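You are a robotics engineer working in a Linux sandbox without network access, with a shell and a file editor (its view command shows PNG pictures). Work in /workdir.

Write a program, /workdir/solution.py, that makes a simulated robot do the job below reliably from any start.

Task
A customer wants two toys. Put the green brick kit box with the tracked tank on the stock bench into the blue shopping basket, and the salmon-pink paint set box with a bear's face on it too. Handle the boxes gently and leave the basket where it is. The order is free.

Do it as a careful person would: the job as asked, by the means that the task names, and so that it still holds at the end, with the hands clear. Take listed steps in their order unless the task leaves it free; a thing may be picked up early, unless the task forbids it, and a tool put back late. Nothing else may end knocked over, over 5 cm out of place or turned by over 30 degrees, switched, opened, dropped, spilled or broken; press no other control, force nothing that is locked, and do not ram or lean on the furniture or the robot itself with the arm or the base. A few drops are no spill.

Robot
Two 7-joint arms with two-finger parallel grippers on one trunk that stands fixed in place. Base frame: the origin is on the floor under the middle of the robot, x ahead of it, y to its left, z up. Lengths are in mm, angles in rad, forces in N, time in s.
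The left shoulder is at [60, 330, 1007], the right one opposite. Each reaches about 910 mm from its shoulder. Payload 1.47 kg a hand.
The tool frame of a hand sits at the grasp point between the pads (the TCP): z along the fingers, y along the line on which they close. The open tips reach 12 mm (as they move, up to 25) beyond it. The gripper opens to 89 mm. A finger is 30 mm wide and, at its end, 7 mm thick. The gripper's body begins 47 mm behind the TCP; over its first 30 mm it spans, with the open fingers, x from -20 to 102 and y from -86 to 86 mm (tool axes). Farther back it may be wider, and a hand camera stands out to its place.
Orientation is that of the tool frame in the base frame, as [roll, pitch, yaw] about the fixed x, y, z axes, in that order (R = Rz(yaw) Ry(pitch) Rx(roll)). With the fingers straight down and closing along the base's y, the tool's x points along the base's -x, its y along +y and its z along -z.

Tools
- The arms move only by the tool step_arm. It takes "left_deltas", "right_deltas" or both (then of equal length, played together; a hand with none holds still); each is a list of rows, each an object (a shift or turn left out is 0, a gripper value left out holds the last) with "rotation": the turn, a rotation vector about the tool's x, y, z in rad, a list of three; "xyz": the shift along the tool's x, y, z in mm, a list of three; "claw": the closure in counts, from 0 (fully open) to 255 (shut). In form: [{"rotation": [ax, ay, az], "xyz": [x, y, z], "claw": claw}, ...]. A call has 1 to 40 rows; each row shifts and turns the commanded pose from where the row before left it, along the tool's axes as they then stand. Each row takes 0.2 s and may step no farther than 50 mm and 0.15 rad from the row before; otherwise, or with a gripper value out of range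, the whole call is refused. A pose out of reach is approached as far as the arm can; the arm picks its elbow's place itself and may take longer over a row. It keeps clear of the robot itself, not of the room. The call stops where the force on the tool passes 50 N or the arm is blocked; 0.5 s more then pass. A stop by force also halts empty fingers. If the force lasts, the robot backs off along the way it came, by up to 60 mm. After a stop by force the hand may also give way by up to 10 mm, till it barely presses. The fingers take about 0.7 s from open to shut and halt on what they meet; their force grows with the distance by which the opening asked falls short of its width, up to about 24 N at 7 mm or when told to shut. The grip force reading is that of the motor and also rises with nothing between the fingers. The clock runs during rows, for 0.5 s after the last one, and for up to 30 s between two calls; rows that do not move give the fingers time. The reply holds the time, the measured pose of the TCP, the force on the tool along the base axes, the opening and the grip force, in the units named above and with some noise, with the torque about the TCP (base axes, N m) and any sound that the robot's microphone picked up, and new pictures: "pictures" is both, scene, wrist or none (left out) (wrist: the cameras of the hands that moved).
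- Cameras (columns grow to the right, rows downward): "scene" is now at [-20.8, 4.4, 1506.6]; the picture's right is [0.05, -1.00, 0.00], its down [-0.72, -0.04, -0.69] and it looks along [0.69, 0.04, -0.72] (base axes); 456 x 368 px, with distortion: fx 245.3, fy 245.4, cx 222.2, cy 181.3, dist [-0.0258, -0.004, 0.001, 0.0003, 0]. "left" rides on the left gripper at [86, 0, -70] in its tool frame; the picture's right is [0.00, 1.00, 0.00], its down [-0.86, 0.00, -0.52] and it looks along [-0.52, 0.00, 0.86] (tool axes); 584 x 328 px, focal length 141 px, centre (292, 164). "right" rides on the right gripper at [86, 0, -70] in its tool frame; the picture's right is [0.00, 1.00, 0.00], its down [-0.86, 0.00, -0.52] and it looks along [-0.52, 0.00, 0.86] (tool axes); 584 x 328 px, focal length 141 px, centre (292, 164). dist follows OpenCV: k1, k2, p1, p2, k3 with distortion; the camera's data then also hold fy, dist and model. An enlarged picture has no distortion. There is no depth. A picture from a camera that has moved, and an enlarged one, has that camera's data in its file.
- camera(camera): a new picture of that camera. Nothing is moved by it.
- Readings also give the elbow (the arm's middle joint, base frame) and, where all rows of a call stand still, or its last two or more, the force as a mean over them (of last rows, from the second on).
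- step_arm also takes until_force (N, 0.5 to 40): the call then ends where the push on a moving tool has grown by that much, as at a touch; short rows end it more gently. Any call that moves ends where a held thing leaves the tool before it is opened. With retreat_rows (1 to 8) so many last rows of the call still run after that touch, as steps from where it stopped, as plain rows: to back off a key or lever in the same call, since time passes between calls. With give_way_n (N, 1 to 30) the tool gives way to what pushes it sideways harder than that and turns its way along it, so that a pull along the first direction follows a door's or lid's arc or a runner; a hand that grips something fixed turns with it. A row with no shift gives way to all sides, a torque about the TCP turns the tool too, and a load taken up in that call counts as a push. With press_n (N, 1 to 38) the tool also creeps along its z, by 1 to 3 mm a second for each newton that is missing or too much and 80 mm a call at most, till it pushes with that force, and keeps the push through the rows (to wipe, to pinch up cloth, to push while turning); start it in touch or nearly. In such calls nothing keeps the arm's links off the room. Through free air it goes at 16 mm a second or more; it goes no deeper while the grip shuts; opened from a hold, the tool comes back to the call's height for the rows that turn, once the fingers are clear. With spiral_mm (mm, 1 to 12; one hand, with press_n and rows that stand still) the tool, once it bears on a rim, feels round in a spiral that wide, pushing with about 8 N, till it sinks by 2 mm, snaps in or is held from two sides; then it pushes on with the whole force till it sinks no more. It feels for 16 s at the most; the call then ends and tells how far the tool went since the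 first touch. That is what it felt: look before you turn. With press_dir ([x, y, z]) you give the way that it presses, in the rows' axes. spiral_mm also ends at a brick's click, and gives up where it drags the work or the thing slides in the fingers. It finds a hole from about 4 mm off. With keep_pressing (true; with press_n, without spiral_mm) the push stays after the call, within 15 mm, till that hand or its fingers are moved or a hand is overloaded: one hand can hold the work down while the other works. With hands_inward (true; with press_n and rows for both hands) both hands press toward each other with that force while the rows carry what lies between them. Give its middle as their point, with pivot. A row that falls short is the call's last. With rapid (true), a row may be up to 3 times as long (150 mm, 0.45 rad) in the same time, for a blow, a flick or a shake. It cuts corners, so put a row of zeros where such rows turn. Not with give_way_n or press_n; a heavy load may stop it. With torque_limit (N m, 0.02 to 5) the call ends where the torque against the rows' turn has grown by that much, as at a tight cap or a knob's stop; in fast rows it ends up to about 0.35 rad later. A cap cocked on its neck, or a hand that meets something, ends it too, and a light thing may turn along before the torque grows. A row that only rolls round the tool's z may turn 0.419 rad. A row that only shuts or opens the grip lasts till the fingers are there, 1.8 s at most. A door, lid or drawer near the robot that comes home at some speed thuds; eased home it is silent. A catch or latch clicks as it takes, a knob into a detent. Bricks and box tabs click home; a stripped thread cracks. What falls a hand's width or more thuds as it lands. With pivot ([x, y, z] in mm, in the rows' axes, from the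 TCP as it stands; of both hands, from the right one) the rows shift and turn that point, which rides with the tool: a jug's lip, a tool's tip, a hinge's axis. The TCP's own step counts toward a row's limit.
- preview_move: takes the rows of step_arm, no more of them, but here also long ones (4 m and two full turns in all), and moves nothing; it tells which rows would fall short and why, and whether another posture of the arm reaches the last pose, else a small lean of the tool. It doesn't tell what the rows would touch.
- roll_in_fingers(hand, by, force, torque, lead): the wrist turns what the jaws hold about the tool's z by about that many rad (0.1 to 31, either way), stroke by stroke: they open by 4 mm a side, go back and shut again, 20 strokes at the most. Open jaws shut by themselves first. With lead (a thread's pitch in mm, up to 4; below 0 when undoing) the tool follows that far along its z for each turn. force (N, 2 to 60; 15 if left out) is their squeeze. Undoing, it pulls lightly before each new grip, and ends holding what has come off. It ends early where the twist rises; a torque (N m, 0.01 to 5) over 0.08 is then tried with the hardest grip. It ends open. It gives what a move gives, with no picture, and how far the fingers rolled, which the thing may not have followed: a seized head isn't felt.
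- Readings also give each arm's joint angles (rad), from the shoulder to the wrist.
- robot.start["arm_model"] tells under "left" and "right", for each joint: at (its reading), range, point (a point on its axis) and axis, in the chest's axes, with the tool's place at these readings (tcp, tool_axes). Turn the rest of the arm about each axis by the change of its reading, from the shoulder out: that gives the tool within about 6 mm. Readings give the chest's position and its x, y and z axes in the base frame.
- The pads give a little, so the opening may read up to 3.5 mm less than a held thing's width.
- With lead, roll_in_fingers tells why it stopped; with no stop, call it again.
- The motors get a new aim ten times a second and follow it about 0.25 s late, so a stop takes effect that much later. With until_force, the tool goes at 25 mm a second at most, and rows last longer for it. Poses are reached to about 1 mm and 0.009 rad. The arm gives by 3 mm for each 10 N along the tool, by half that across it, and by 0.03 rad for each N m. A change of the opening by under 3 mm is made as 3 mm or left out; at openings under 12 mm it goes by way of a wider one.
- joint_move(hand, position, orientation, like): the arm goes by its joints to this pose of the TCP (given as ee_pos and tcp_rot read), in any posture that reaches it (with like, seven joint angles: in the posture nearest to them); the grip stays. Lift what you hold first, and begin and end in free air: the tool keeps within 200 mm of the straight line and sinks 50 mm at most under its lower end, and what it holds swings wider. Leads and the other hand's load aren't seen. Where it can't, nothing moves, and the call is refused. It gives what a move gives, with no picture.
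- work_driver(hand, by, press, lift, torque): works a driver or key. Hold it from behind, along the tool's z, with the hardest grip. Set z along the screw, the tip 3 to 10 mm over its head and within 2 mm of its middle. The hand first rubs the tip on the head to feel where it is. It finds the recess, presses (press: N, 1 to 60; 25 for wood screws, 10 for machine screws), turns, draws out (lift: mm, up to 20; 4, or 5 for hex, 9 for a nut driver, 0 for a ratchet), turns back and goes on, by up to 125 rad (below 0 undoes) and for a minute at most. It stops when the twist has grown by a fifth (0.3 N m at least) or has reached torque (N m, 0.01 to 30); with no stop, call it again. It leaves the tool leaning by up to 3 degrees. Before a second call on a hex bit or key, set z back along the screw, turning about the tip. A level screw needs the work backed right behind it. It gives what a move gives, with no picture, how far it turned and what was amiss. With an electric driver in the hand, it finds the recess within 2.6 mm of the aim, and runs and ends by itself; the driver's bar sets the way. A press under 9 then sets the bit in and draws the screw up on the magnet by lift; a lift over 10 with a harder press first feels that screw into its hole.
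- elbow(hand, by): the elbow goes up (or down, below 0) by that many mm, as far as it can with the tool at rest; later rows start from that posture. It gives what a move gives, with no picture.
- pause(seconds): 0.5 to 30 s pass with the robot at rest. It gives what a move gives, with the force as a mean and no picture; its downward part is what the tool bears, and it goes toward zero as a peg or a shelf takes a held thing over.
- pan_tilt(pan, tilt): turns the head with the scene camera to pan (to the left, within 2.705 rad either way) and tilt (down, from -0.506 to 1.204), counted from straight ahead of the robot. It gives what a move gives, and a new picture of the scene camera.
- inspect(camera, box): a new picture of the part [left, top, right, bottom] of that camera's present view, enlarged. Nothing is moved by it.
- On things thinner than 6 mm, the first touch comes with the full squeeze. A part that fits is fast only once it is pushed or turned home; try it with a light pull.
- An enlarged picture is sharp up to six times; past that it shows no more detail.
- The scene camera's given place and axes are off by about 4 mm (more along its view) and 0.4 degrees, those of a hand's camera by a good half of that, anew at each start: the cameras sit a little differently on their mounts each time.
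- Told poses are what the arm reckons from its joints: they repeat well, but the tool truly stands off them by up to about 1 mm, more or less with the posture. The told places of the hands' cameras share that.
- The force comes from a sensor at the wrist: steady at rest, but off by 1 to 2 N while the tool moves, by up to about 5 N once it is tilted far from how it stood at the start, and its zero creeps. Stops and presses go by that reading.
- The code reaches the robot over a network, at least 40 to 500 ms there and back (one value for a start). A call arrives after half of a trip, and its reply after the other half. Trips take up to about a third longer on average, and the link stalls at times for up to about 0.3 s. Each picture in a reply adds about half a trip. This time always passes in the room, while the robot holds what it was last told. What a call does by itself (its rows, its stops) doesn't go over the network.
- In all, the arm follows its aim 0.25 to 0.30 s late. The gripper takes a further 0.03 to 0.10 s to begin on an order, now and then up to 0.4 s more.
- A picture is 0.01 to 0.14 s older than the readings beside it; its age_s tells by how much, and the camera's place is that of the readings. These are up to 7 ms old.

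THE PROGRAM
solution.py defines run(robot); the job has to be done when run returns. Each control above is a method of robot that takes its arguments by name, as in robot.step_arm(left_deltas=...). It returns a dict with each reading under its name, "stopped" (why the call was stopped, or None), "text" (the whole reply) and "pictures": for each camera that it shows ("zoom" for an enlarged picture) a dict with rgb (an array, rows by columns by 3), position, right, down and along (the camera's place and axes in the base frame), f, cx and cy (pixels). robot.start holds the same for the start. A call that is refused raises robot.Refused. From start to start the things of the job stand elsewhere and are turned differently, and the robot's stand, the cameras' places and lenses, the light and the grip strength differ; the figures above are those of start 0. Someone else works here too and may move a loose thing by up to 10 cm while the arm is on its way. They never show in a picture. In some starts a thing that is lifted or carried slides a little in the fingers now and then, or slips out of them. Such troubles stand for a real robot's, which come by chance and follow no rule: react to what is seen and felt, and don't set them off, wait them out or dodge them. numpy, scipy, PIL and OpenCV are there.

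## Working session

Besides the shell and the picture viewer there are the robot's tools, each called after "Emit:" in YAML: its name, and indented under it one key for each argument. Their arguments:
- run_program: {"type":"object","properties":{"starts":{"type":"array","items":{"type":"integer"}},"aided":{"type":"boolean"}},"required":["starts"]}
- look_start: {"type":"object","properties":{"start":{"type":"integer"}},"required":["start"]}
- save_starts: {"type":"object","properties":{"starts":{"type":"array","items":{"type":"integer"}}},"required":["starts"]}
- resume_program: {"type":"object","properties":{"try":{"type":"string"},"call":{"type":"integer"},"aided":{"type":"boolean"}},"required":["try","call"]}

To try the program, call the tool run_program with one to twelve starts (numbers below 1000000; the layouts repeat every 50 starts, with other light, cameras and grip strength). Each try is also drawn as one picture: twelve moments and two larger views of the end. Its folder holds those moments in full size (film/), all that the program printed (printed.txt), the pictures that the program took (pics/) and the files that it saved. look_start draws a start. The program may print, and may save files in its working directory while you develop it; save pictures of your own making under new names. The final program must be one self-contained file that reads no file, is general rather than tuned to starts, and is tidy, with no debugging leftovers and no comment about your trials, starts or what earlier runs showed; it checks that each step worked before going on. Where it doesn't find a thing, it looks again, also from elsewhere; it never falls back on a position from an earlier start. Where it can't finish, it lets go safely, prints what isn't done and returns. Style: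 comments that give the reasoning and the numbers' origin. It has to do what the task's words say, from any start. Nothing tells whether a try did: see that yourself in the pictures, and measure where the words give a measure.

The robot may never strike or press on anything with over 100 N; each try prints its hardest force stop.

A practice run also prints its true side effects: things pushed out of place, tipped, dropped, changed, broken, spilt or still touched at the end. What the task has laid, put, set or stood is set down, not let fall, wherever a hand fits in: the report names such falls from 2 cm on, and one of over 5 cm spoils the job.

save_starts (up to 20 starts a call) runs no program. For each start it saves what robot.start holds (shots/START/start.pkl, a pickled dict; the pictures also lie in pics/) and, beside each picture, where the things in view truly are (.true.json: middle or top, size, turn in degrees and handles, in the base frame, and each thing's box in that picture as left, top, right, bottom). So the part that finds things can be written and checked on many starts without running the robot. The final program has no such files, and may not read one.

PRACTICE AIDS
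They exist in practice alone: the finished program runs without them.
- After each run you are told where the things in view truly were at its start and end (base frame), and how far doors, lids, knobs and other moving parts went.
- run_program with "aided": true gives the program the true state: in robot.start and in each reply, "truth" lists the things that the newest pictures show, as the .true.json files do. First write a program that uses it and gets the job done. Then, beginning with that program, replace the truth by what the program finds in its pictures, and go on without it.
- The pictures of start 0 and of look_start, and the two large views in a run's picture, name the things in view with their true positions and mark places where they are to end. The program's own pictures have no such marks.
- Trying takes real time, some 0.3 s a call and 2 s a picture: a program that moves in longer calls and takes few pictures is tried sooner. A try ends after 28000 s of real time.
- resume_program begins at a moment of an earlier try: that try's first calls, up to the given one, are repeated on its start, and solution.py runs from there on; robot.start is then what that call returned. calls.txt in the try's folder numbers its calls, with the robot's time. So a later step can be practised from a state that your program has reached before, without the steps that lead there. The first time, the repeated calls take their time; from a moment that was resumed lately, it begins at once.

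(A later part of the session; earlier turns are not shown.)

```bash
cd /workdir && ls dev && cat dev/mk.sh && wc -l dev/p_*.py && cat dev/p_geom.py
```

```text
base.py
col.py
colstat.py
ed.py
lg.sh
logs.py
mk.sh
mont.py
p_aided.py
p_debug.py
p_geom.py
p_job.py
p_plan.py
p_raise.py
p_see.py
pr.sh
rec.sh
rect.py
summ.sh
t_all.py
t_edge.py
t_end.py
t_fall.py
t_hand.py
t_handle.py
t_held.py
t_hover.py
t_plan.py
t_prof.py
t_raise.py
t_see.py
t_show.py
t_srv.py
t_tilt.py
x_drag.py
x_drop.py
x_few.py
x_fric.py
x_moved.py
x_off.py
x_pinch.py
x_prev.py
#!/bin/sh
cd /workdir
if [ "$1" = final ]; then cat dev/p_geom.py dev/p_see.py dev/p_plan.py dev/p_raise.py dev/p_job.py > solution.py
else cat dev/p_geom.py dev/p_see.py dev/p_plan.py dev/p_raise.py dev/p_job.py dev/p_debug.py $1 > solution.py; fi
python3 -c "import solution" && wc -l solution.py; rm -rf __pycache__
  169 dev/p_aided.py
   55 dev/p_debug.py
  170 dev/p_geom.py
  415 dev/p_job.py
  275 dev/p_plan.py
  122 dev/p_raise.py
  297 dev/p_see.py
 1503 total
from collections import namedtuple
from dataclasses import dataclass, replace
from functools import reduce

import cv2
import numpy as np
from scipy.optimize import differential_evolution
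from scipy.spatial.transform import Rotation

# ---------------------------------------------------------------------------
# The room and the robot (mm, rad, N)
# ---------------------------------------------------------------------------
UP = np.array([0., 0., 1.])
BENCH_Z = 800.                      # top of the stock bench

# The basket, measured in pictures taken from straight above it. Its walls
# taper, and its two yellow handles lie folded on the rim.
FLOOR_Z = BENCH_Z + 3.
FLOOR_HALF = np.array([175., 110.])
MOUTH_HALF = np.array([208., 138.])
CORNER_RADIUS = 25.
RIM_Z = BENCH_Z + 230.              # highest point: the handles' hinges
CARRY_Z = RIM_Z + 35.               # a carried box's lowest corner: room for it to slide a little

SHOULDER = {"left": np.array([60., 330., 1007.]), "right": np.array([60., -330., 1007.])}
OTHER_HAND = {"left": "right", "right": "left"}
# From the arm model: the wrist joint lies 247 behind the TCP and 76 beside the
# tool's axis; upper arm and forearm span 649, of which the arm uses about 640.
WRIST_BACK, WRIST_ASIDE, ARM_SPAN = 247., 76., 636.
FULL_OPENING = 88.8

Toy = namedtuple("Toy", "name colour size weight")
BRICK_KIT = Toy("brick kit box", "green", (280., 60., 200.), 4.2)
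PAINT_SET = Toy("paint set box", "salmon", (160., 53., 210.), 2.9)


def unit(v):
    return v / np.linalg.norm(v, axis=-1, keepdims=True)


def batches(items, size=100):
    """The items in slices, which keeps the arrays that grow from them small."""
    return [items[k:k + size] for k in range(0, len(items), size)]


def wrap(angle):
    return (angle + np.pi) % (2 * np.pi) - np.pi


def turn(rotvec):
    """Rotation matrices of rotation vectors, for any leading shape."""
    rotvec = np.asarray(rotvec, float)
    flat = Rotation.from_rotvec(rotvec.reshape(-1, 3)).as_matrix()
    return flat.reshape(rotvec.shape[:-1] + (3, 3))


def yawed(yaw):
    return turn(np.asarray(yaw)[..., None] * UP)


FLAT = turn([np.pi / 2, 0., 0.])    # lays an upright box on its broad side
FLIP = np.diag([1., -1., -1.])      # the tool's axes with the fingers down and the camera ahead


@dataclass
class Pose:
    """A place and a turn; both may carry the same leading axes."""
    p: np.ndarray
    R: np.ndarray

    def __matmul__(self, other):
        return Pose(self.p + (self.R @ other.p[..., None])[..., 0], self.R @ other.R)

    def __getitem__(self, index):
        return Pose(self.p[index], self.R[index])

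    def __len__(self):
        return len(self.p)

    def inverse(self):
        back = np.swapaxes(self.R, -1, -2)
        return Pose(-(back @ self.p[..., None])[..., 0], back)

    def place(self, points):
        return self.p[..., None, :] + points @ np.swapaxes(self.R, -1, -2)

    def local(self, points):
        return (points.reshape(-1, 3) @ self.R - self.p @ self.R).reshape(points.shape)

    def shifted(self, by):
        return Pose(self.p + by, self.R)

    @property
    def yaw(self):
        return np.arctan2(self.R[..., 1, 0], self.R[..., 0, 0])


def upright(x, y, z, yaw):
    return Pose(np.stack(np.broadcast_arrays(x, y, z), -1).astype(float), yawed(yaw))


def pointing(yaw, tilt):
    """Tool axes with the camera toward yaw and the fingers tilted that way from straight down."""
    return yawed(yaw) @ turn(np.multiply.outer(tilt, [0., -1., 0.])) @ FLIP


def beyond_outline(points, half, radius=0.):
    """How far points lie outside a rectangle or a block with rounded corners; below 0 inside."""
    beyond = [np.abs(points[..., k]) - (extent - radius) for k, extent in enumerate(half)]
    outside = np.sqrt(sum(np.maximum(part, 0) ** 2 for part in beyond))
    return outside + np.minimum(reduce(np.maximum, beyond), 0) - radius


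@dataclass
class Box:
    """A toy's box. Its frame is in the middle of the face it rests on, with z up."""
    toy: Toy
    size: np.ndarray
    pose: Pose

    def distance(self, points):
        return beyond_outline(self.pose.local(points) - UP * self.size / 2, self.size / 2)

    @property
    def corners(self):
        return self.pose.place(box_points(self.size))

    @property
    def middle(self):
        return self.pose.p + self.pose.R[:, 2] * self.size[2] / 2

    @property
    def stands(self):
        return self.pose.R[2, 2] > np.cos(.2)       # from 0.25 rad on it would tip


@dataclass
class Basket:
    """The basket. Its frame is in the middle of its floor, with x along its length."""
    pose: Pose

    def beyond_wall(self, points):
        """How far the points lie outside the inner wall at their own height."""
        local = self.pose.local(points)
        half = [np.interp(local[..., 2], [0, RIM_Z - FLOOR_Z], ends) for ends in zip(FLOOR_HALF, MOUTH_HALF)]
        return beyond_outline(local, half, CORNER_RADIUS)

    def holds(self, box):
        """Whether the box is down in the basket, and doesn't lie on its rim."""
        return self.beyond_wall(box.middle) < 0 and box.middle[2] < RIM_Z - 20

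    def distance(self, points):
        # Wall and handle together are 19 thick; the grips on the short ends stand out by 27 more.
        beyond = self.beyond_wall(points)
        thick = np.where(np.abs(self.pose.local(points)[..., 1]) < 65, 46., 19.)
        aside = np.maximum(-beyond, beyond - thick)
        above = points[..., 2] - RIM_Z
        return np.maximum(aside, above)


def box_points(size, counts=(2, 2, 2)):
    """A grid of points through a box, in its frame; by default its corners."""
    grid = np.meshgrid(*(np.linspace(-.5, .5, n) for n in counts), indexing="ij")
    return (np.stack(grid, -1).reshape(-1, 3) + UP / 2) * size


def resting(size, xy, z, R):
    """Poses of a box turned by R, the middle of its foot over xy and its lowest corner at z."""
    lowest = (box_points(size) @ R[..., 2, :, None]).min((-1, -2))
    return Pose(np.stack(np.broadcast_arrays(xy[..., 0], xy[..., 1], z - lowest), -1), R)
```

```bash
cd /workdir && cat dev/p_see.py
```

```text
# ---------------------------------------------------------------------------
# Seeing
#
# There is no depth, but the sizes are known. Each pixel is a ray with a colour,
# and a thing's pose is the one in which its model covers the rays of its own
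# colour and none that show the bench behind it.
# ---------------------------------------------------------------------------
WORK_AREA = np.array([[260., -680.], [1060., 580.]])     # opposite corners of the bench top in reach
WOOD = np.array([.28, -.52])        # log(R/G) and log(B/G) of the bench, without a colour cast
GRIPPER_ROW = 272                   # a hand camera sees the gripper's body from this row down
IN_SIGHT = .35                      # agreement: a box in view gives .5 to 1, the bench below 0
HANDLE_Z, HANDLE_HALF, HANDLE_CORNER = BENCH_Z + 222., np.array([219.5, 149.5]), 30.


def ramp(x, zero, one):
    return np.clip((x - zero) / (one - zero), 0, 1)


def within(points, area, margin=0.):
    return ((points[..., :2] > area[0] - margin) & (points[..., :2] < area[1] + margin)).all(-1)


class View:
    """A picture as a bundle of rays, each with the share of each colour that it sees.

    Colours are told by their ratios, which shade doesn't change, and relative to the
    bench's wood as this camera sees it, which takes out the cast.
    """

    def __init__(self, picture, wood=None):
        rgb = cv2.GaussianBlur(picture["rgb"].astype(np.float32), (0, 0), .6)
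        rows, columns = np.indices(rgb.shape[:2]) + .5
        fx, fy = picture["f"], picture.get("fy", picture["f"])
        lens = np.array([[fx, 0, picture["cx"]], [0, fy, picture["cy"]], [0, 0, 1]])
        flat = cv2.undistortPoints(np.dstack([columns, rows]).reshape(-1, 1, 2), lens, picture.get("dist"))
        self.origin = np.asarray(picture["position"], float)
        self.rays = unit(flat[:, 0] @ [picture["right"], picture["down"]] + picture["along"])

        log, bright, strongest = np.log(rgb + 4), rgb.mean(-1), rgb.max(-1)
        ratios = log[..., [0, 2]] - log[..., [1]]
        self.wood = wood or self.measure_wood(ratios.reshape(-1, 2), bright.ravel())
        red, blue = np.moveaxis(ratios - self.wood[0] + WOOD, -1, 0)
        # In glare the red channel clips first; on salmon and on wood its ratio then lacks about .15.
        red = red + .15 * ramp(rgb[..., 0], 245, 253) * ramp(red, .04, .12)
        # Measured (red, blue): green top (-.6, -.55), salmon top (.45, -.28), handles (.1, -1.1),
        # basket (.1, 1.3), white (.04, -.1), floor (-.02, -.25). The ramps lie between these.
        lit = ramp(strongest, 20, 35)
        salmon = ramp(red + blue, -.1, .04) * ramp(red, .18, .28) * ramp(blue, -.02, -.12) * ramp(strongest, 50, 80)
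        green = ramp(red, -.08, -.22) * ramp(blue, -.08, -.22) * lit
        pale = ramp(red, .18, .12) * ramp(np.abs(blue + .14), .24, .16) * (1 - green)
        white = pale * ramp(bright / self.wood[1], .85, 1.1)
        colours = {
            "green": green,
            # Wood seen through the basket's mesh blurs to specks of salmon.
            "salmon": cv2.morphologyEx(salmon, cv2.MORPH_OPEN, np.ones((3, 3))),
            "yellow": ramp(red + blue, -.38, -.58) * ramp(np.abs(red - .1), .2, .12) * ramp(bright, 50, 90),
            "blue": ramp(blue, .1, .4) * ramp(red, -.3, -.15),
            "wood": ramp(np.hypot(red - WOOD[0], (blue - WOOD[1]) / 1.3), .17, .09) * lit,
            "white": white,
            "floor": pale * ramp(bright / self.wood[1], .8, .65) * ramp(strongest, 35, 55),
            "dark": ramp(strongest, 55, 35),
        }
        # The robot's own parts tell nothing: its gripper, and what is white in front of the bench.
        on_hand = "dist" not in picture
        short = self.at_height(BENCH_Z)[:, 0].reshape(rows.shape) < WORK_AREA[0, 0]
        hidden = on_hand & (rows > GRIPPER_ROW) | short & (white > .1)
        self.colours = {name: np.where(hidden, name == "dark", share).ravel() for name, share in colours.items()}

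    def measure_wood(self, ratios, bright):
        """The ratios and the brightness that prevail on the bench top."""
        on_bench = within(self.at_height(BENCH_Z), WORK_AREA, -60.) & (bright > 70)
        wood = WOOD, 130.
        for radius in (.28, .15, .08):
            alike = on_bench & (np.linalg.norm(ratios - wood[0], axis=-1) < radius)
            if alike.sum() > 1000:
                wood = np.median(ratios[alike], 0), np.median(bright[alike])
        return wood

    def at_height(self, z, chosen=slice(None)):
        """Where the rays come down to z; far away for those that don't."""
        rays = self.rays[chosen]
        return self.origin + rays * ((z - self.origin[2]) / np.minimum(rays[:, 2], -1e-3))[:, None]

    def covered_by(self, box, margin=0.):
        grown = box.pose.shifted(-margin * box.pose.R[:, 2])
        return np.isfinite(meeting(box.size + 2 * margin, grown[None], self.origin, self.rays)[0][0])


def some(chosen, count):
    """The indices of up to count of the chosen."""
    return np.random.default_rng(0).permutation(np.flatnonzero(chosen))[:count]


def scattered(middle, spread, count):
    return middle + np.random.default_rng(0).uniform(-1, 1, (count, len(spread))) * spread


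def best_of(score, guesses, margin):
    """The parameters with the highest score, and that score, bred from the best of the guesses."""
    guesses = guesses[np.argsort(-score(guesses))[:40]]
    bounds = np.stack([guesses.min(0) - margin, guesses.max(0) + margin], 1)
    found = differential_evolution(lambda x: -score(x.T), bounds, strategy="randtobest1bin", init=guesses, seed=0,
                                   maxiter=10 * len(bounds), tol=0, recombination=.9, polish=False,
                                   vectorized=True, updating="deferred")
    return found.x, -found.fun


def meeting(size, poses, origin, rays):
    """For each pose of a box and each ray: how far along it the box begins, and whether with its top."""
    start = np.float32(np.einsum("ni,nik->kn", origin - poses.p, poses.R) - (UP * size / 2)[:, None])
    pace = 1 / (np.float32(poses.R.transpose(2, 0, 1)) @ np.float32(rays.T) + 1e-9)
    middle, half = pace * -start[..., None], np.abs(pace) * np.float32(size / 2)[:, None, None]
    planes = middle - half
    enter, leave = planes.max(0), (middle + half).min(0)
    return np.where(leave > np.maximum(enter, 0), enter, np.inf), enter == planes[2]


def basket_depth(basket, origin, rays):
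    """How far along each ray the basket's wall or floor is; 0 for rays that miss it."""
    depths = (np.linspace(RIM_Z, FLOOR_Z, 29) - origin[2]) / np.minimum(rays[:, 2:], -1e-3)
    beyond = basket.beyond_wall(origin + rays[:, None] * depths[..., None])
    met = (np.abs(beyond - 5) < 18) | (np.sign(beyond) != np.sign(beyond[:, :1]))
    met[:, -1] |= beyond[:, -1] < 0
    return np.where(met.any(1), depths[np.arange(len(rays)), met.argmax(1)], 0)


class Evidence:
    """What some rays of a view say for and against a toy's box covering them, in pixels."""

    def __init__(self, view, toy, basket, chosen, count=3000):
        taken = some(chosen, count)
        seen = {name: share[taken] for name, share in view.colours.items()}
        self.origin, self.rays = view.origin, view.rays[taken]
        self.pixels = chosen.sum() / max(len(taken), 1)
        # Labels and glare are white and the fingers dark. The sides bear pictures in all
        # colours (the tank is partly yellow), while the top is plain.
        own = seen[toy.colour]
        behind = seen["wood"] + seen["blue"] + seen["yellow"] * (toy is not BRICK_KIT)
        rest = np.clip(1 - own - behind - seen["white"] - seen["dark"], 0, 1)
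        self.on_side = own + .4 * seen["white"] + .2 * rest - behind - .5 * seen["floor"]
        self.on_top = self.on_side - .9 * rest
        # The basket speaks against a box only where the box would be in front of it.
        self.depth = np.full(len(taken), 1e4)
        of_basket = seen["blue"] + seen["yellow"] > .3
        self.depth[of_basket] = basket_depth(basket, self.origin, self.rays[of_basket])

    def score(self, size, poses):
        scores = []
        for k in range(0, len(poses.p), 50):
            depth, top = meeting(size, poses[k:k + 50], self.origin, self.rays)
            scores.append(np.where(depth < self.depth, np.where(top, self.on_top, self.on_side), 0).sum(1))
        return np.concatenate(scores) * self.pixels


def plausibility(evidence, size, poses, basket):
    """The evidence for each pose of a box, less 40 pixels for each mm that it would cut into the basket's wall."""
    points = poses.place(box_points(size, (4, 2, 3)))
    beyond = np.where(points[..., 2] < RIM_Z, basket.beyond_wall(points), 0)
    cut = np.minimum(beyond.max(-1), -beyond.min(-1))
    return sum(e.score(size, poses) for e in evidence) - 40 * np.maximum(cut - 8, 0)


def agreement(views, box, basket):
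    """How well the views show the box: the share of its own colour and its labels, less that of wood."""
    own, white, wood, count = 0, 0, 0, 0
    for view in views:
        seen = {name: share[view.covered_by(box)] for name, share in view.colours.items()}
        own, white, wood = own + seen[box.toy.colour].sum(), white + seen["white"].sum(), wood + seen["wood"].sum()
        count += np.clip(1 - seen["dark"] - seen["blue"], 0, 1).sum()
    return (own + min(white, own) - wood) / max(count, 300)


def on_bench(size, xy, R):
    """Poses of a box that is turned by R and lies on the bench with its middle over xy."""
    return resting(size, xy[..., :2] - R[..., :2, 2] * size[2] / 2, BENCH_Z, R)


def refit_box(views, box, basket, shift, swing, roll=0.):
    """The box at its best place, yaw and sideways roll near the given ones, and its score."""
    evidence = [Evidence(view, box.toy, basket, view.covered_by(box, shift + 20)) for view in views]

    def poses(x):
        R = yawed(x[:, 2]) @ box.pose.R @ turn(x[:, 3:] * [1, 0, 0])
        return on_bench(box.size, box.middle[:2] + x[:, :2], R)

    spread = np.array([shift, shift, swing, roll])
    x, score = best_of(lambda x: plausibility(evidence, box.size, poses(x), basket),
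                       scattered(0, spread, 800 if roll else 400), spread / 2)
    return replace(box, pose=poses(x[None])[0]), score


def best_attitude(views, toy, place, basket):
    """The toy's box near a place: upright, on end, flat or leaning, whichever fits best."""
    size, fits = np.array(toy.size), []
    # An unlikely attitude has to fit clearly better; a free roll too, as it gains up to 6 % by chance.
    for size, R, roll, weight in ((size, np.eye(3), 0., 1.), (size[::-1], np.eye(3), 0., .93), (size, FLAT, 0., .93),
                                  (size, np.eye(3), 1.4, .86), (size[::-1], np.eye(3), 1.4, .86)):
        rough, _ = refit_box(views, Box(toy, size, on_bench(size, place, R)), basket, 110., np.pi / 2, roll)
        fit, score = refit_box(views, rough, basket, 25., .2, roll / 7)
        fits.append((weight * score, fit))
    FITS.append(fits)
    return max(fits, key=lambda fit: fit[0])[1]


FITS = []


def find_box(views, toy, basket):
    """The toy's box, anywhere on the bench or in the basket; None if the views don't show it."""
    size, rng = np.array(toy.size), np.random.default_rng(0)
    places, evidence = [], []
    for view in views:
        over_bench = within(view.at_height(BENCH_Z + 100), WORK_AREA, 100.)
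        own = some(over_bench & (view.colours[toy.colour] > .5), 600)
        places.append(view.at_height(BENCH_Z + rng.uniform(40, 200, len(own)), own))
        evidence.append(Evidence(view, toy, basket, over_bench, 6000))
    places = np.concatenate(places)
    places = places[within(places, WORK_AREA)]
    yaws = yawed(rng.uniform(0, np.pi, len(places)))
    found = []
    if len(places):
        scores = np.max([sum(e.score(size, on_bench(size, places, R)) for e in evidence) for R in (yaws, yaws @ FLAT)], 0)
    # Goods on the shelves have these colours too, so the best few places are tried.
    while len(places) and len(found) < 6:
        best = places[scores.argmax()]
        box = best_attitude(views, toy, best, basket)
        found.append((agreement(views, box, basket), box))
        if found[-1][0] > .5:
            break
        far = np.linalg.norm((places - best)[:, :2], axis=1) > 170
        places, scores = places[far], scores[far]
    return max(found + [(IN_SIGHT, None)], key=lambda fit: fit[0])[1]


def refit_held(view, box, tool, basket):
    """The box in the hand, where it can only slide and turn in the plane of the pads."""
    evidence = Evidence(view, box.toy, basket, view.covered_by(box, 25.), 4000)
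    grip = box.pose.local(tool.p)

    def poses(x):
        R = turn(x[:, 3:] @ [[0, 1, 0], [0, 0, 1]])
        return box.pose @ Pose(grip + x[:, :3] - R @ grip, R)

    def score(x):
        # The brick kit's ends are out of the picture, so of equal fits the least slide is taken.
        share = evidence.score(box.size, poses(x)) / evidence.pixels / len(evidence.rays)
        return share - .006 * np.abs(x / [30, 30, 60, .6, .3]).sum(1)

    # The shift and the turn across the pads only take up the error of the camera's mount.
    spread = np.array([8, 3, 25, .3, .02])
    x, _ = best_of(score, scattered([0, 0, -15, 0, 0], spread, 600), spread)
    return replace(box, pose=poses(x[None] * [1, 0, 1, 1, 0])[0])


def handle_points(view):
    """The yellow that a view shows at the handles' height, one point to each 4 mm square."""
    points = view.at_height(HANDLE_Z, view.colours["yellow"] > .5)[:, :2]
    return 4 * np.unique(np.round(points[within(points, WORK_AREA, 200.)] / 4), axis=0)


def fit_handles(points, guess, shift, swing):
    """The basket near a guess whose folded handles pass through most of the points, and how many."""
    middle, spread = np.append(guess.p[:2], guess.yaw), np.array([shift, shift, swing])
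    points = points[some(np.linalg.norm(points - middle[:2], axis=1) < 420, 2000)]

    def score(x):
        local = (points - x[:, None, :2]) @ yawed(x[:, 2])[:, :2, :2]
        return (1 / (1 + (beyond_outline(local, HANDLE_HALF, HANDLE_CORNER) / 12) ** 2)).sum(1)

    (x, y, yaw), count = best_of(score, scattered(middle, spread, 600), spread / 4)
    return Basket(upright(x, y, FLOOR_Z, yaw)), count


def find_basket(view):
    """The basket, anywhere on the bench; None if the view doesn't show it."""
    blue = view.at_height(BENCH_Z + 130, view.colours["blue"] > .9)
    blue = blue[within(blue, WORK_AREA)]
    if len(blue) < 500:
        return None
    points = handle_points(view)
    basket, count = max((fit_handles(points, upright(*np.median(blue, 0), yaw), 110., np.pi / 6)
                         for yaw in np.radians([-60, 0, 60])), key=lambda fit: fit[1])
    return basket if count > 120 else None      # seen whole, the handles give 230 and more


def bench_around(view, box):
    """How far ahead the bench's front edge is, and what lies on it near a box, a point to each 10 mm square."""
    points, wood = view.at_height(BENCH_Z), view.colours["wood"]
    near = within(points, box.middle[1] * np.array([0, 1]) + [[100., -400.], [1000., 400.]])
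    near &= ~view.covered_by(box, 15.)
    # The edge has wood in the 30 mm behind it and none in the 30 mm before it.
    counts, places = np.histogram(points[near, 0], np.arange(100., 520.), weights=wood[near])
    edge = places[30 + np.correlate(counts, np.repeat([-2., 1.], 30)).argmax()]
    things = near & (wood + view.colours["dark"] < .1) & (points[:, 0] > edge + 15)
    return edge, 10 * np.unique(np.round(points[things] / 10), axis=0)
```

```bash
cd /workdir && cat dev/p_plan.py dev/p_raise.py
```

```text
# ---------------------------------------------------------------------------
# Planning
#
# A box is gripped across its thickness from above and stays upright. It rises
# in a column over its place, crosses above the rim and sinks in a column in
# the basket. With the fingers straight down an arm reaches only 690 mm, so far
# places need a tilted hand, a grip nearer the box's end, or a box that leans
# toward the robot. Each of these has a cost, as has a narrow gap; the cheapest
# plan is taken.
# ---------------------------------------------------------------------------
PICK_GAP = 24.        # the fingers come down this much wider than the box ...
RELEASE_GAP = 12.     # ... and open by this much in the basket, where room is short
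STATIONS = np.linspace(0, 1, 6)     # where a column is checked, from its foot to its top

# Shapes of a column: the box's sideways lean at the foot, and its lean and its shift toward the
# shoulder at the top. The boxes tip at 14 degrees, so from 6 they settle back upright.
SHAPES = np.array([(*np.radians([foot, top]), 0) for foot in (0, 3, 6) for top in (0, 10, 20, 30) if top >= foot]
                  + [(0, 0, shift) for shift in (50, 100, 150)])


def hand_spheres(opening):
    """Spheres (x, y, z, radius in the tool frame) that cover the hand, from pictures of it."""
    side = opening / 2
    half = [(x, side + 6, z, 8) for x in (-9, 9) for z in (-10, 13)]                # finger
    half += [(0, side + 11, -27, 12), (0, side + 25, -44, 12), (0, side / 2 + 54, -62, 12)]  # linkage
    half += [(0, 28, -72, 27), (0, 18, -125, 37)]                                   # body
    middle = [(-42, 0, -103, 25), (90, 0, -86, 25), (0, 0, -190, 45), (0, 0, -250, 55)]  # block, camera, wrist
    return np.array(half + [(x, -y, z, r) for x, y, z, r in half] + middle, float)


def grips(box):
    """The ways to hold a box: for each tilt and place along it, the holds from deep to shallow."""
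    length, _, height = box.size
    for tilt in np.radians([0, 15, 28, 38, 46, 53, 60]):
        for offset in length * np.array([0, .09, .18, .27]):
            # As deep as the hand allows, 5 mm short of its inner links (17 aside, 36 behind
            # the TCP) and of its block (58 aside, 85 behind) where that is over the box.
            deepest = 36 * np.cos(tilt) - 17 * np.sin(tilt) - 5
            if offset + 58 * np.cos(tilt) + 85 * np.sin(tilt) < length / 2 + 12:
                deepest = min(deepest, 85 * np.cos(tilt) - 58 * np.sin(tilt) - 5)
            yield [Pose(np.array([-offset, 0, height - depth]), pointing(0., tilt))
                   for depth in np.arange(deepest, -3, -10)]


def grip_cost(box, hold):
    """A shallow grip leaves little room for sliding, and the pads hold about 0.4 N m."""
    return ((31 - box.size[2] + hold.p[2]) / 16) ** 2 + (hold.p[0] * box.toy.weight / 150) ** 2


def backed_off(tool, by=75.):
    """The pose from which the fingers come onto a box: above it and back along the fingers."""
    up = np.cross(tool.R[..., 1], np.cross(UP, tool.R[..., 1]))    # upward in the plane of the box
    return tool.shifted(by * unit(unit(up) - tool.R[..., 2]))


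def column(size, spots, shapes, hand):
    """The poses of a box on its way up from upright spots; axes: spot, shape, station."""
    spots, (foot, top, shift), share = spots[:, None, None], shapes.T[..., None, None], STATIONS[:, None]
    home = unit((SHOULDER[hand] - spots.p) * [1, 1, 0])
    axis, along = np.cross(UP, home), spots.R[..., 0]
    roll_axis = along * np.sign((axis * along).sum(-1, keepdims=True))
    R = turn(roll_axis * foot * (1 - share) + axis * top * share) @ spots.R
    z = spots.p[..., 2]
    return resting(size, spots.p + home * shift * share, z + (CARRY_Z - z) * STATIONS, R)


def nearer_hand(place):
    return "left" if place[1] > 0 else "right"


def wrist_place(tool, hand):
    """Where the wrist joint is, with the arm bent toward it the short way."""
    fingers = tool.R[..., 2]
    behind = tool.p - WRIST_BACK * fingers
    home = SHOULDER[hand] - behind
    return behind + WRIST_ASIDE * unit(home - fingers * (home * fingers).sum(-1, keepdims=True))


def arm_span(tool, hand):
    return np.linalg.norm(wrist_place(tool, hand) - SHOULDER[hand], axis=-1)


def drawn_in(tool, hand):
    """The pose, moved level toward the shoulder until it is well in reach."""
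    while arm_span(tool, hand) > ARM_SPAN - 10 and np.hypot(*(tool.p - SHOULDER[hand])[:2]) > 300:
        tool = tool.shifted(5 * unit((SHOULDER[hand] - tool.p) * [1, 1, 0]))
    return tool


def forearm_points(tool, hand):
    """The wrist and two points toward the elbow, which stands up from the line to the shoulder."""
    wrist = wrist_place(tool, hand)
    rise = np.sqrt(np.maximum(649 ** 2 - arm_span(tool, hand) ** 2, 0)) / 2
    elbow = (wrist + SHOULDER[hand]) / 2 + .7 * rise[..., None] * UP
    return np.stack([wrist + share * (elbow - wrist) for share in (0, .3, .6)], -2)


def reach_cost(tool, hand):
    """Grows toward the stretched arm and toward the folded one (which spans 140)."""
    span = arm_span(tool, hand)
    cost = (np.maximum(span - 585, 0) / 35) ** 2 + (np.maximum(290 - span, 0) / 50) ** 2
    return np.where(span > ARM_SPAN, np.inf, cost)


def twist_cost(place, yaw, hand):
    """The last joint turns 175 degrees either way from the camera facing outward."""
    outward = place - SHOULDER[hand]
    twist = np.abs(wrap(yaw - np.arctan2(outward[..., 1], outward[..., 0])))
    return np.where(twist > 2.1, np.inf, .15 * twist ** 2)


def gap_cost(gap):
    """Places are known to about 4 mm; from 28 on a gap is no concern."""
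    return np.where(gap < 4, np.inf, (np.maximum(28 - gap, 0) / 9) ** 2)


def clearance(points, obstacles, radius=0.):
    return np.min([(thing.distance(points) - radius).min(-1) for thing in obstacles], 0)


def column_costs(box, spots, holds, hand, obstacles, picking):
    """The cost of each spot with each hold, and the shape of column that gives it."""
    poses = column(box.size, spots, SHAPES, hand)
    edges = box_points(box.size, (5, 2, 4))
    gap = clearance(poses.place(edges), obstacles).min(-1)
    if picking:
        # It may stand as close to its neighbour as it likes, as long as it comes no closer.
        gap = gap + np.maximum(12 - clearance(box.pose.place(edges), obstacles), 0)
    base = gap_cost(gap) + twist_cost(spots.p, spots.yaw, hand)[:, None]
    # Should a leaning box slip, it lands on its side, which over the bench is the worse.
    base += SHAPES @ ([1e4, 20, .004] if picking else [50, 6, .01])
    spheres = hand_spheres(box.size[1] + (PICK_GAP if picking else RELEASE_GAP))
    costs = np.full((len(holds),) + base.shape, np.inf)
    open_ways = np.nonzero(np.isfinite(base))
    poses, base = poses[open_ways], base[open_ways]
    for cost, hold in zip(costs, holds):
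        tool = poses @ hold
        total = base + reach_cost(tool, hand).max(-1)
        near = np.isfinite(total)
        foot = tool[near, 0]
        gap = clearance(forearm_points(foot, hand), obstacles, 55.)
        for pose in (foot, backed_off(foot, 35.)):
            gap = np.minimum(gap, clearance(pose.place(spheres[:, :3]), obstacles, spheres[:, 3]))
        total[near] += .5 * gap_cost(gap + 4)
        cost[open_ways] = total
    return costs.min(-1).T, costs.argmin(-1).T


def basket_spots(size, basket):
    """Upright poses of a box all over the basket's floor, at least 6 mm from its edge."""
    spots = []
    for yaw in np.radians(np.arange(0, 360, 7.5 if size[0] > 2 * FLOOR_HALF[1] else 15.)):
        room = FLOOR_HALF - 6 - np.abs(yawed(yaw)[:2, :2]) @ size[:2] / 2
        if room.min() > 0:
            x, y = (np.linspace(-r, r, 1 + 2 * min(int(r / 6) + 1, 6)) for r in room)
            spots += [(a, b, yaw) for a in x for b in y]
    x, y, yaw = np.array(spots).T
    return basket.pose @ upright(x, y, 0., yaw)


def footprint_gaps(a, half_a, b, half_b):
    """The gap between each rectangle a and each rectangle b, along the best separating axis."""
    apart = b.p[None, :, :2] - a.p[:, None, :2]
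    between = b.yaw[None, :] - a.yaw[:, None]
    cos, sin = np.abs(np.cos(between)), np.abs(np.sin(between))
    gaps = []
    for axes, own, other in ((a.R[:, None], half_a, half_b), (b.R[None, :], half_b, half_a)):
        for k in (0, 1):
            gaps.append(np.abs((apart * axes[..., :2, k]).sum(-1)) - own[k] - other[k] * cos - other[1 - k] * sin)
    return np.max(gaps, 0)


@dataclass
class Pick:
    hand: str
    hold: Pose          # the tool in the box's frame
    pose: Pose          # the box once gripped, its x toward the hand camera's side
    shape: int
    cost: float


@dataclass
class Place:
    pick: Pick
    pose: Pose          # the box where it is to stand
    shape: int
    cost: float         # with that of the pick


def gripped_pose(box, hold, yaw):
    """The box turned to yaw about the point where it is held."""
    flip = np.pi * (np.abs(wrap(yaw - box.pose.yaw)) > np.pi / 2)
    point = (box.pose @ upright(0., 0., 0., flip) @ hold).p
    return Pose(point - yawed(yaw) @ hold.p, yawed(yaw))


def picks_of(box, hand, obstacles):
    """For each hold that can be taken, the cheapest way to take it."""
    # Open fingers fit over a box that is askew by up to 0.4 rad and turn it as they shut.
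    # That brings a far box which stands across the arm into reach.
    askew = np.tile([0, -.2, .2, -.4, .4], 2)
    yaws = box.pose.yaw + askew + np.repeat([0, np.pi], 5)
    picks = []
    for holds in filter(None, grips(box)):
        poses = gripped_pose(box, holds[0], yaws)
        costs, shapes = column_costs(box, poses, holds, hand, obstacles, True)
        costs += 35 * np.abs(askew)[:, None] + [grip_cost(box, hold) for hold in holds]
        k, h = np.unravel_index(costs.argmin(), costs.shape)
        if np.isfinite(costs[k, h]):
            picks.append(Pick(hand, holds[h], poses[k], shapes[k, h], costs[k, h]))
    return picks


def clear_of(spots, size, other):
    """The spots that another box leaves, and what their nearness to it costs."""
    # On top of a box that has fallen over in the basket there is room too, but the floor is better.
    rises = np.arange(0., 100., 10.)
    points = spots.place(box_points(size, (9, 3, 3)))[:, None] + rises[:, None, None] * UP
    costs = gap_cost(clearance(points, [other]) - 3) + 3 * rises
    free, lowest = np.isfinite(costs).any(1), np.isfinite(costs).argmax(1)
    return spots.shifted(rises[lowest, None] * UP)[free], costs[free, lowest[free]]


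def places_of(box, picks, basket, others):
    """For each spot in the basket that one of these picks (of one hand) can serve, the cheapest way."""
    places, holds = [], [pick.hold for pick in picks]
    for spots in batches(basket_spots(box.size, basket)) if picks else []:
        spots, crowding = clear_of(spots, box.size, *others) if others else (spots, np.zeros(len(spots)))
        if len(spots):
            costs, shapes = column_costs(box, spots, holds, picks[0].hand, [basket] + others, False)
            costs += crowding[:, None] + [pick.cost for pick in picks]
            places += [Place(picks[k], spots[s], shapes[s, k], costs[s, k])
                       for s, k in enumerate(costs.argmin(1)) if np.isfinite(costs[s, k])]
    return places


def stacked(poses):
    return Pose(np.array([pose.p for pose in poses]), np.array([pose.R for pose in poses]))


def leaving_room(plans, box, next_plans, next_box):
    """Each plan's cost together with that of the best plan that it leaves for the next box."""
    next_spots = stacked([plan.pose for plan in next_plans])
    fingers = Pose(stacked([plan.pose @ plan.pick.hold for plan in next_plans]).p, next_spots.R)
    finger_half = np.array([30., (next_box.size[1] + RELEASE_GAP) / 2 + 18])
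    half, later = box.size[:2] / 2, []
    for spots in batches(stacked([plan.pose for plan in plans])):
        cost = (gap_cost(footprint_gaps(spots, half, next_spots, next_box.size[:2] / 2) - 3)
                + .5 * gap_cost(footprint_gaps(spots, half, fingers, finger_half) - 3))
        later.append((cost + [plan.cost for plan in next_plans]).min(1))
    return np.concatenate(later) + [plan.cost for plan in plans]


def plans_for(box, basket, others):
    """All ways to bring a box into the basket with the nearer hand or, failing that, the other."""
    for hand in (nearer_hand(box.middle), OTHER_HAND[nearer_hand(box.middle)]):
        plans = places_of(box, picks_of(box, hand, [basket] + others), basket, others)
        if plans:
            break
    return plans


def best_plan(box, basket, others):
    """The cheapest way for this box that leaves room for one that is still to come; None if there is none."""
    plans = plans_for(box, basket, others)
    if not plans:
        return None
    costs = np.array([plan.cost for plan in plans])
    for other in others:
        later = [] if basket.holds(other) else plans_for(other, basket, [])
        if later:
            costs = np.minimum(leaving_room(plans, box, later, other), costs + 1000)
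    return plans[costs.argmin()]


# ---------------------------------------------------------------------------
# Planning for a box that has fallen flat
#
# Lying, it is too wide for the gripper. So the open fingers push it along the
# bench until its outer front corner juts over the edge. There the hand takes
# that corner from the side and swings the box up.
# ---------------------------------------------------------------------------
CORNER_INSET = np.array([18., 20.])     # from the corner to the TCP: the pads lie wholly on the box
# The hand at the edge is turned so far toward the bench that its body stays in front of
# it, and dips so far that its camera stays above it.
SIDE_YAW, SIDE_DIP = .17, .12
PUSHER = np.array([-15., 0., -10.])     # in the tool frame: where the fingers' flanks meet a box's top edge
PUSH_TILTS = np.radians([0, 20, 35, 50])
# The fingers come down 20 behind the box, push it through its stations, and go straight up.
PUSH_DETOUR = np.array([[20, 20, 20] + [0] * 7, [0] * 10, [200, 100] + [0] * 6 + [100, 200]])
PUSH_LIMIT = 45.                        # dearer plans would shove other goods about


def as_slab(box):
    """A lying box as a low upright one, whose x and y lie along the bench."""
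    return Box(box.toy, box.size[[0, 2, 1]], upright(*box.middle[:2], BENCH_Z, box.pose.yaw))


def corner_grips(size, poses, hand):
    """For poses of a slab: how far it is turned outward, its sides ahead and across, and where to grip it."""
    side = np.sign(SHOULDER[hand][1])
    quarters = np.round(poses.yaw / (np.pi / 2)).astype(int)
    yaw = poses.yaw - quarters * np.pi / 2
    sides = np.stack([size[quarters % 2], size[1 - quarters % 2]], -1)
    corner = (sides / 2 - CORNER_INSET) * [-1, side]
    place = poses.p + (yawed(yaw)[..., :2] @ corner[..., None])[..., 0] + size[2] / 2 * UP
    return side * yaw, sides, Pose(place, yawed(side * SIDE_YAW) @ turn([side * (SIDE_DIP - np.pi / 2), 0, 0]) @ FLIP)


def raising_costs(size, poses, hand, edge):
    """What it costs to raise a slab from these poses."""
    outward, sides, tool = corner_grips(size, poses, hand)
    # The lower finger's linkage, 22 to each side, has to pass in front of the edge, while the
    # box's middle stays well behind it. Folded to less than 228, the arm meets its own mount.
    cost = gap_cost(2 * (edge - 22 - tool.p[..., 0])) + gap_cost(poses.p[..., 0] - edge - 22)
    cost += .5 * gap_cost((arm_span(tool, hand) - 220) / 2)
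    # A box that stands lower than 190 would take the hand down between the wall and the other box.
    cost += 20 * (sides[..., 1] < 190)
    # Turned outward by more than 0.5 rad, the box would be in the way of the hand's camera.
    return cost + gap_cost(100 * (.54 - outward)) / 2 + gap_cost(100 * (outward + .4)) / 2


def swing_up(slab, hand, obstacles):
    """The box as it will stand, the tool's pose at the lying box, and its poses from there up."""
    outward, (length, height), grip = corner_grips(slab.size, slab.pose, hand)
    side, size = np.sign(SHOULDER[hand][1]), np.array([length, slab.size[2], height])
    hold = Pose(np.array([CORNER_INSET[0] - length / 2, 0, height - CORNER_INSET[1]]), pointing(0., SIDE_YAW - outward))
    # On its way up the box also slides back onto the bench, as far as there is room.
    ends = upright(slab.pose.p[0] + np.array([70., 35., 0.]), slab.pose.p[1], BENCH_Z, np.full(3, side * outward))
    end = ends[np.argmax(np.minimum(clearance(ends.place(box_points(size, (5, 2, 4))), obstacles), 30))]
    share = np.linspace(0, 1, 9)[:, None]
    R = end.R @ turn((1 - share) * [side * (SIDE_DIP - np.pi / 2), 0, 0])
    poses = on_bench(size, slab.pose.p + share ** 2 * (end.p - slab.pose.p), R)
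    # It hovers by as much as the grip may be shallower than meant.
    return Box(slab.toy, size, end), grip, poses.shifted((4 + 14 * np.sin(share * np.pi / 2)) * UP) @ hold


def pushes(size, lengths):
    """Pushes that a slab follows: its poses on the way, the fingers' place and yaw on it, and the effort."""
    face, drift, lever, length = (grid.ravel() for grid in np.meshgrid(
        np.arange(4), [-.3, -.15, 0, .15, .3], np.linspace(-1, 1, 7), lengths))
    depth, breadth = size[face % 2] / 2, size[1 - face % 2] / 2
    # The push may point 0.3 rad off square without slipping. It acts anywhere between the two
    # fingers, and turns the slab by its lever about the middle, against the friction at the ends.
    offset = lever * (breadth - 55)
    swing = (offset - depth * np.tan(drift)) / depth ** 2 * length
    swings = swing[:, None] * STATIONS
    chords = length[:, None] * STATIONS * np.sinc(swings / 2 / np.pi)
    heading = (face * np.pi / 2 + drift)[:, None] + swings / 2
    ways = upright(-chords * np.cos(heading), -chords * np.sin(heading), 0., swings)
    fingers = upright(0., 0., np.full(len(face), size[2]), face * np.pi / 2) @ upright(depth, offset, 0., 0 * depth)
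    efforts = 5 + length / 100 + 3 * np.abs(drift) + 2 * np.abs(swing)
    gentle = np.abs(swing) < .8
    return ways[gentle], fingers[gentle], efforts[gentle]


def push_costs(slab, ways, fingers, hand, obstacles, clutter):
    """The cost of each way of the slab with the fingers at their place on it, and the tool's poses for it."""
    outline = box_points(slab.size, (5, 5, 2))
    gaps = clearance(ways.place(outline), obstacles)
    costs = .3 * gap_cost(gaps[:, 1:].min(1) + np.maximum(14 - gaps[:, 0], 0))
    # Small things on the bench are in the way by the area that the slab or the fingers would sweep.
    contact = (ways @ fingers[:, None])[:, [0, 0, 0, 1, 2, 3, 4, 5, 5, 5]] @ upright(*PUSH_DETOUR, np.zeros(10))
    swept = beyond_outline(ways[:, 1:].inverse().place(clutter), slab.size[:2] / 2 + 5) < 0
    under_fingers = beyond_outline(contact[:, 2].inverse().place(clutter) - [10, 0, 0], [25, 55]) < 0
    costs += .5 * swept.any(1).sum(1) + .15 * under_fingers.sum(1)
    R = pointing(0., PUSH_TILTS)
    tool = contact[:, None] @ Pose(-R @ PUSHER, R)[:, None]
    spheres = hand_spheres(FULL_OPENING)
    gap = np.minimum(clearance(tool.place(spheres[:, :3]), obstacles, spheres[:, 3]),
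                     clearance(forearm_points(tool, hand), obstacles, 55.))
    arm = (reach_cost(tool, hand) + .5 * gap_cost(gap) + twist_cost(tool.p, tool.yaw, hand)).max(-1) + PUSH_TILTS
    return costs + arm.min(1), tool[np.arange(len(arm)), arm.argmin(1)]


def best_push(slab, hand, obstacles, edge, clutter):
    """The first of up to two pushes after which a slab can be raised, as the tool's poses, and the whole cost."""
    ways, fingers, efforts = pushes(slab.size, [15, 30, 50, 80, 120, 180])
    firsts = [(0., slab.pose, None)]
    for chosen in batches(np.arange(len(ways)), 50):
        moved = slab.pose @ ways[chosen]
        costs, tools = push_costs(slab, moved, fingers[chosen], hand, obstacles, clutter)
        costs += efforts[chosen] + gap_cost(moved.p[:, -1, 0] - edge - 22)
        firsts += [(costs[k], moved[k, -1], tools[k]) for k in np.flatnonzero(np.isfinite(costs))]
    ways, fingers, efforts = pushes(slab.size, np.arange(10, 560, 8))
    best = None, PUSH_LIMIT
    for cost, start, path in sorted(firsts, key=lambda first: first[0]):
        totals = cost + efforts + raising_costs(slab.size, start @ ways[:, -1], hand, edge)
        chosen = np.argsort(totals)[:min(60, (totals < best[1]).sum())]
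        if len(chosen):
            costs, tools = push_costs(slab, start @ ways[chosen], fingers[chosen], hand, obstacles, clutter)
            costs += totals[chosen]
            if costs.min() < best[1]:
                best = tools[costs.argmin()] if path is None else path, costs.min()
    return best
```

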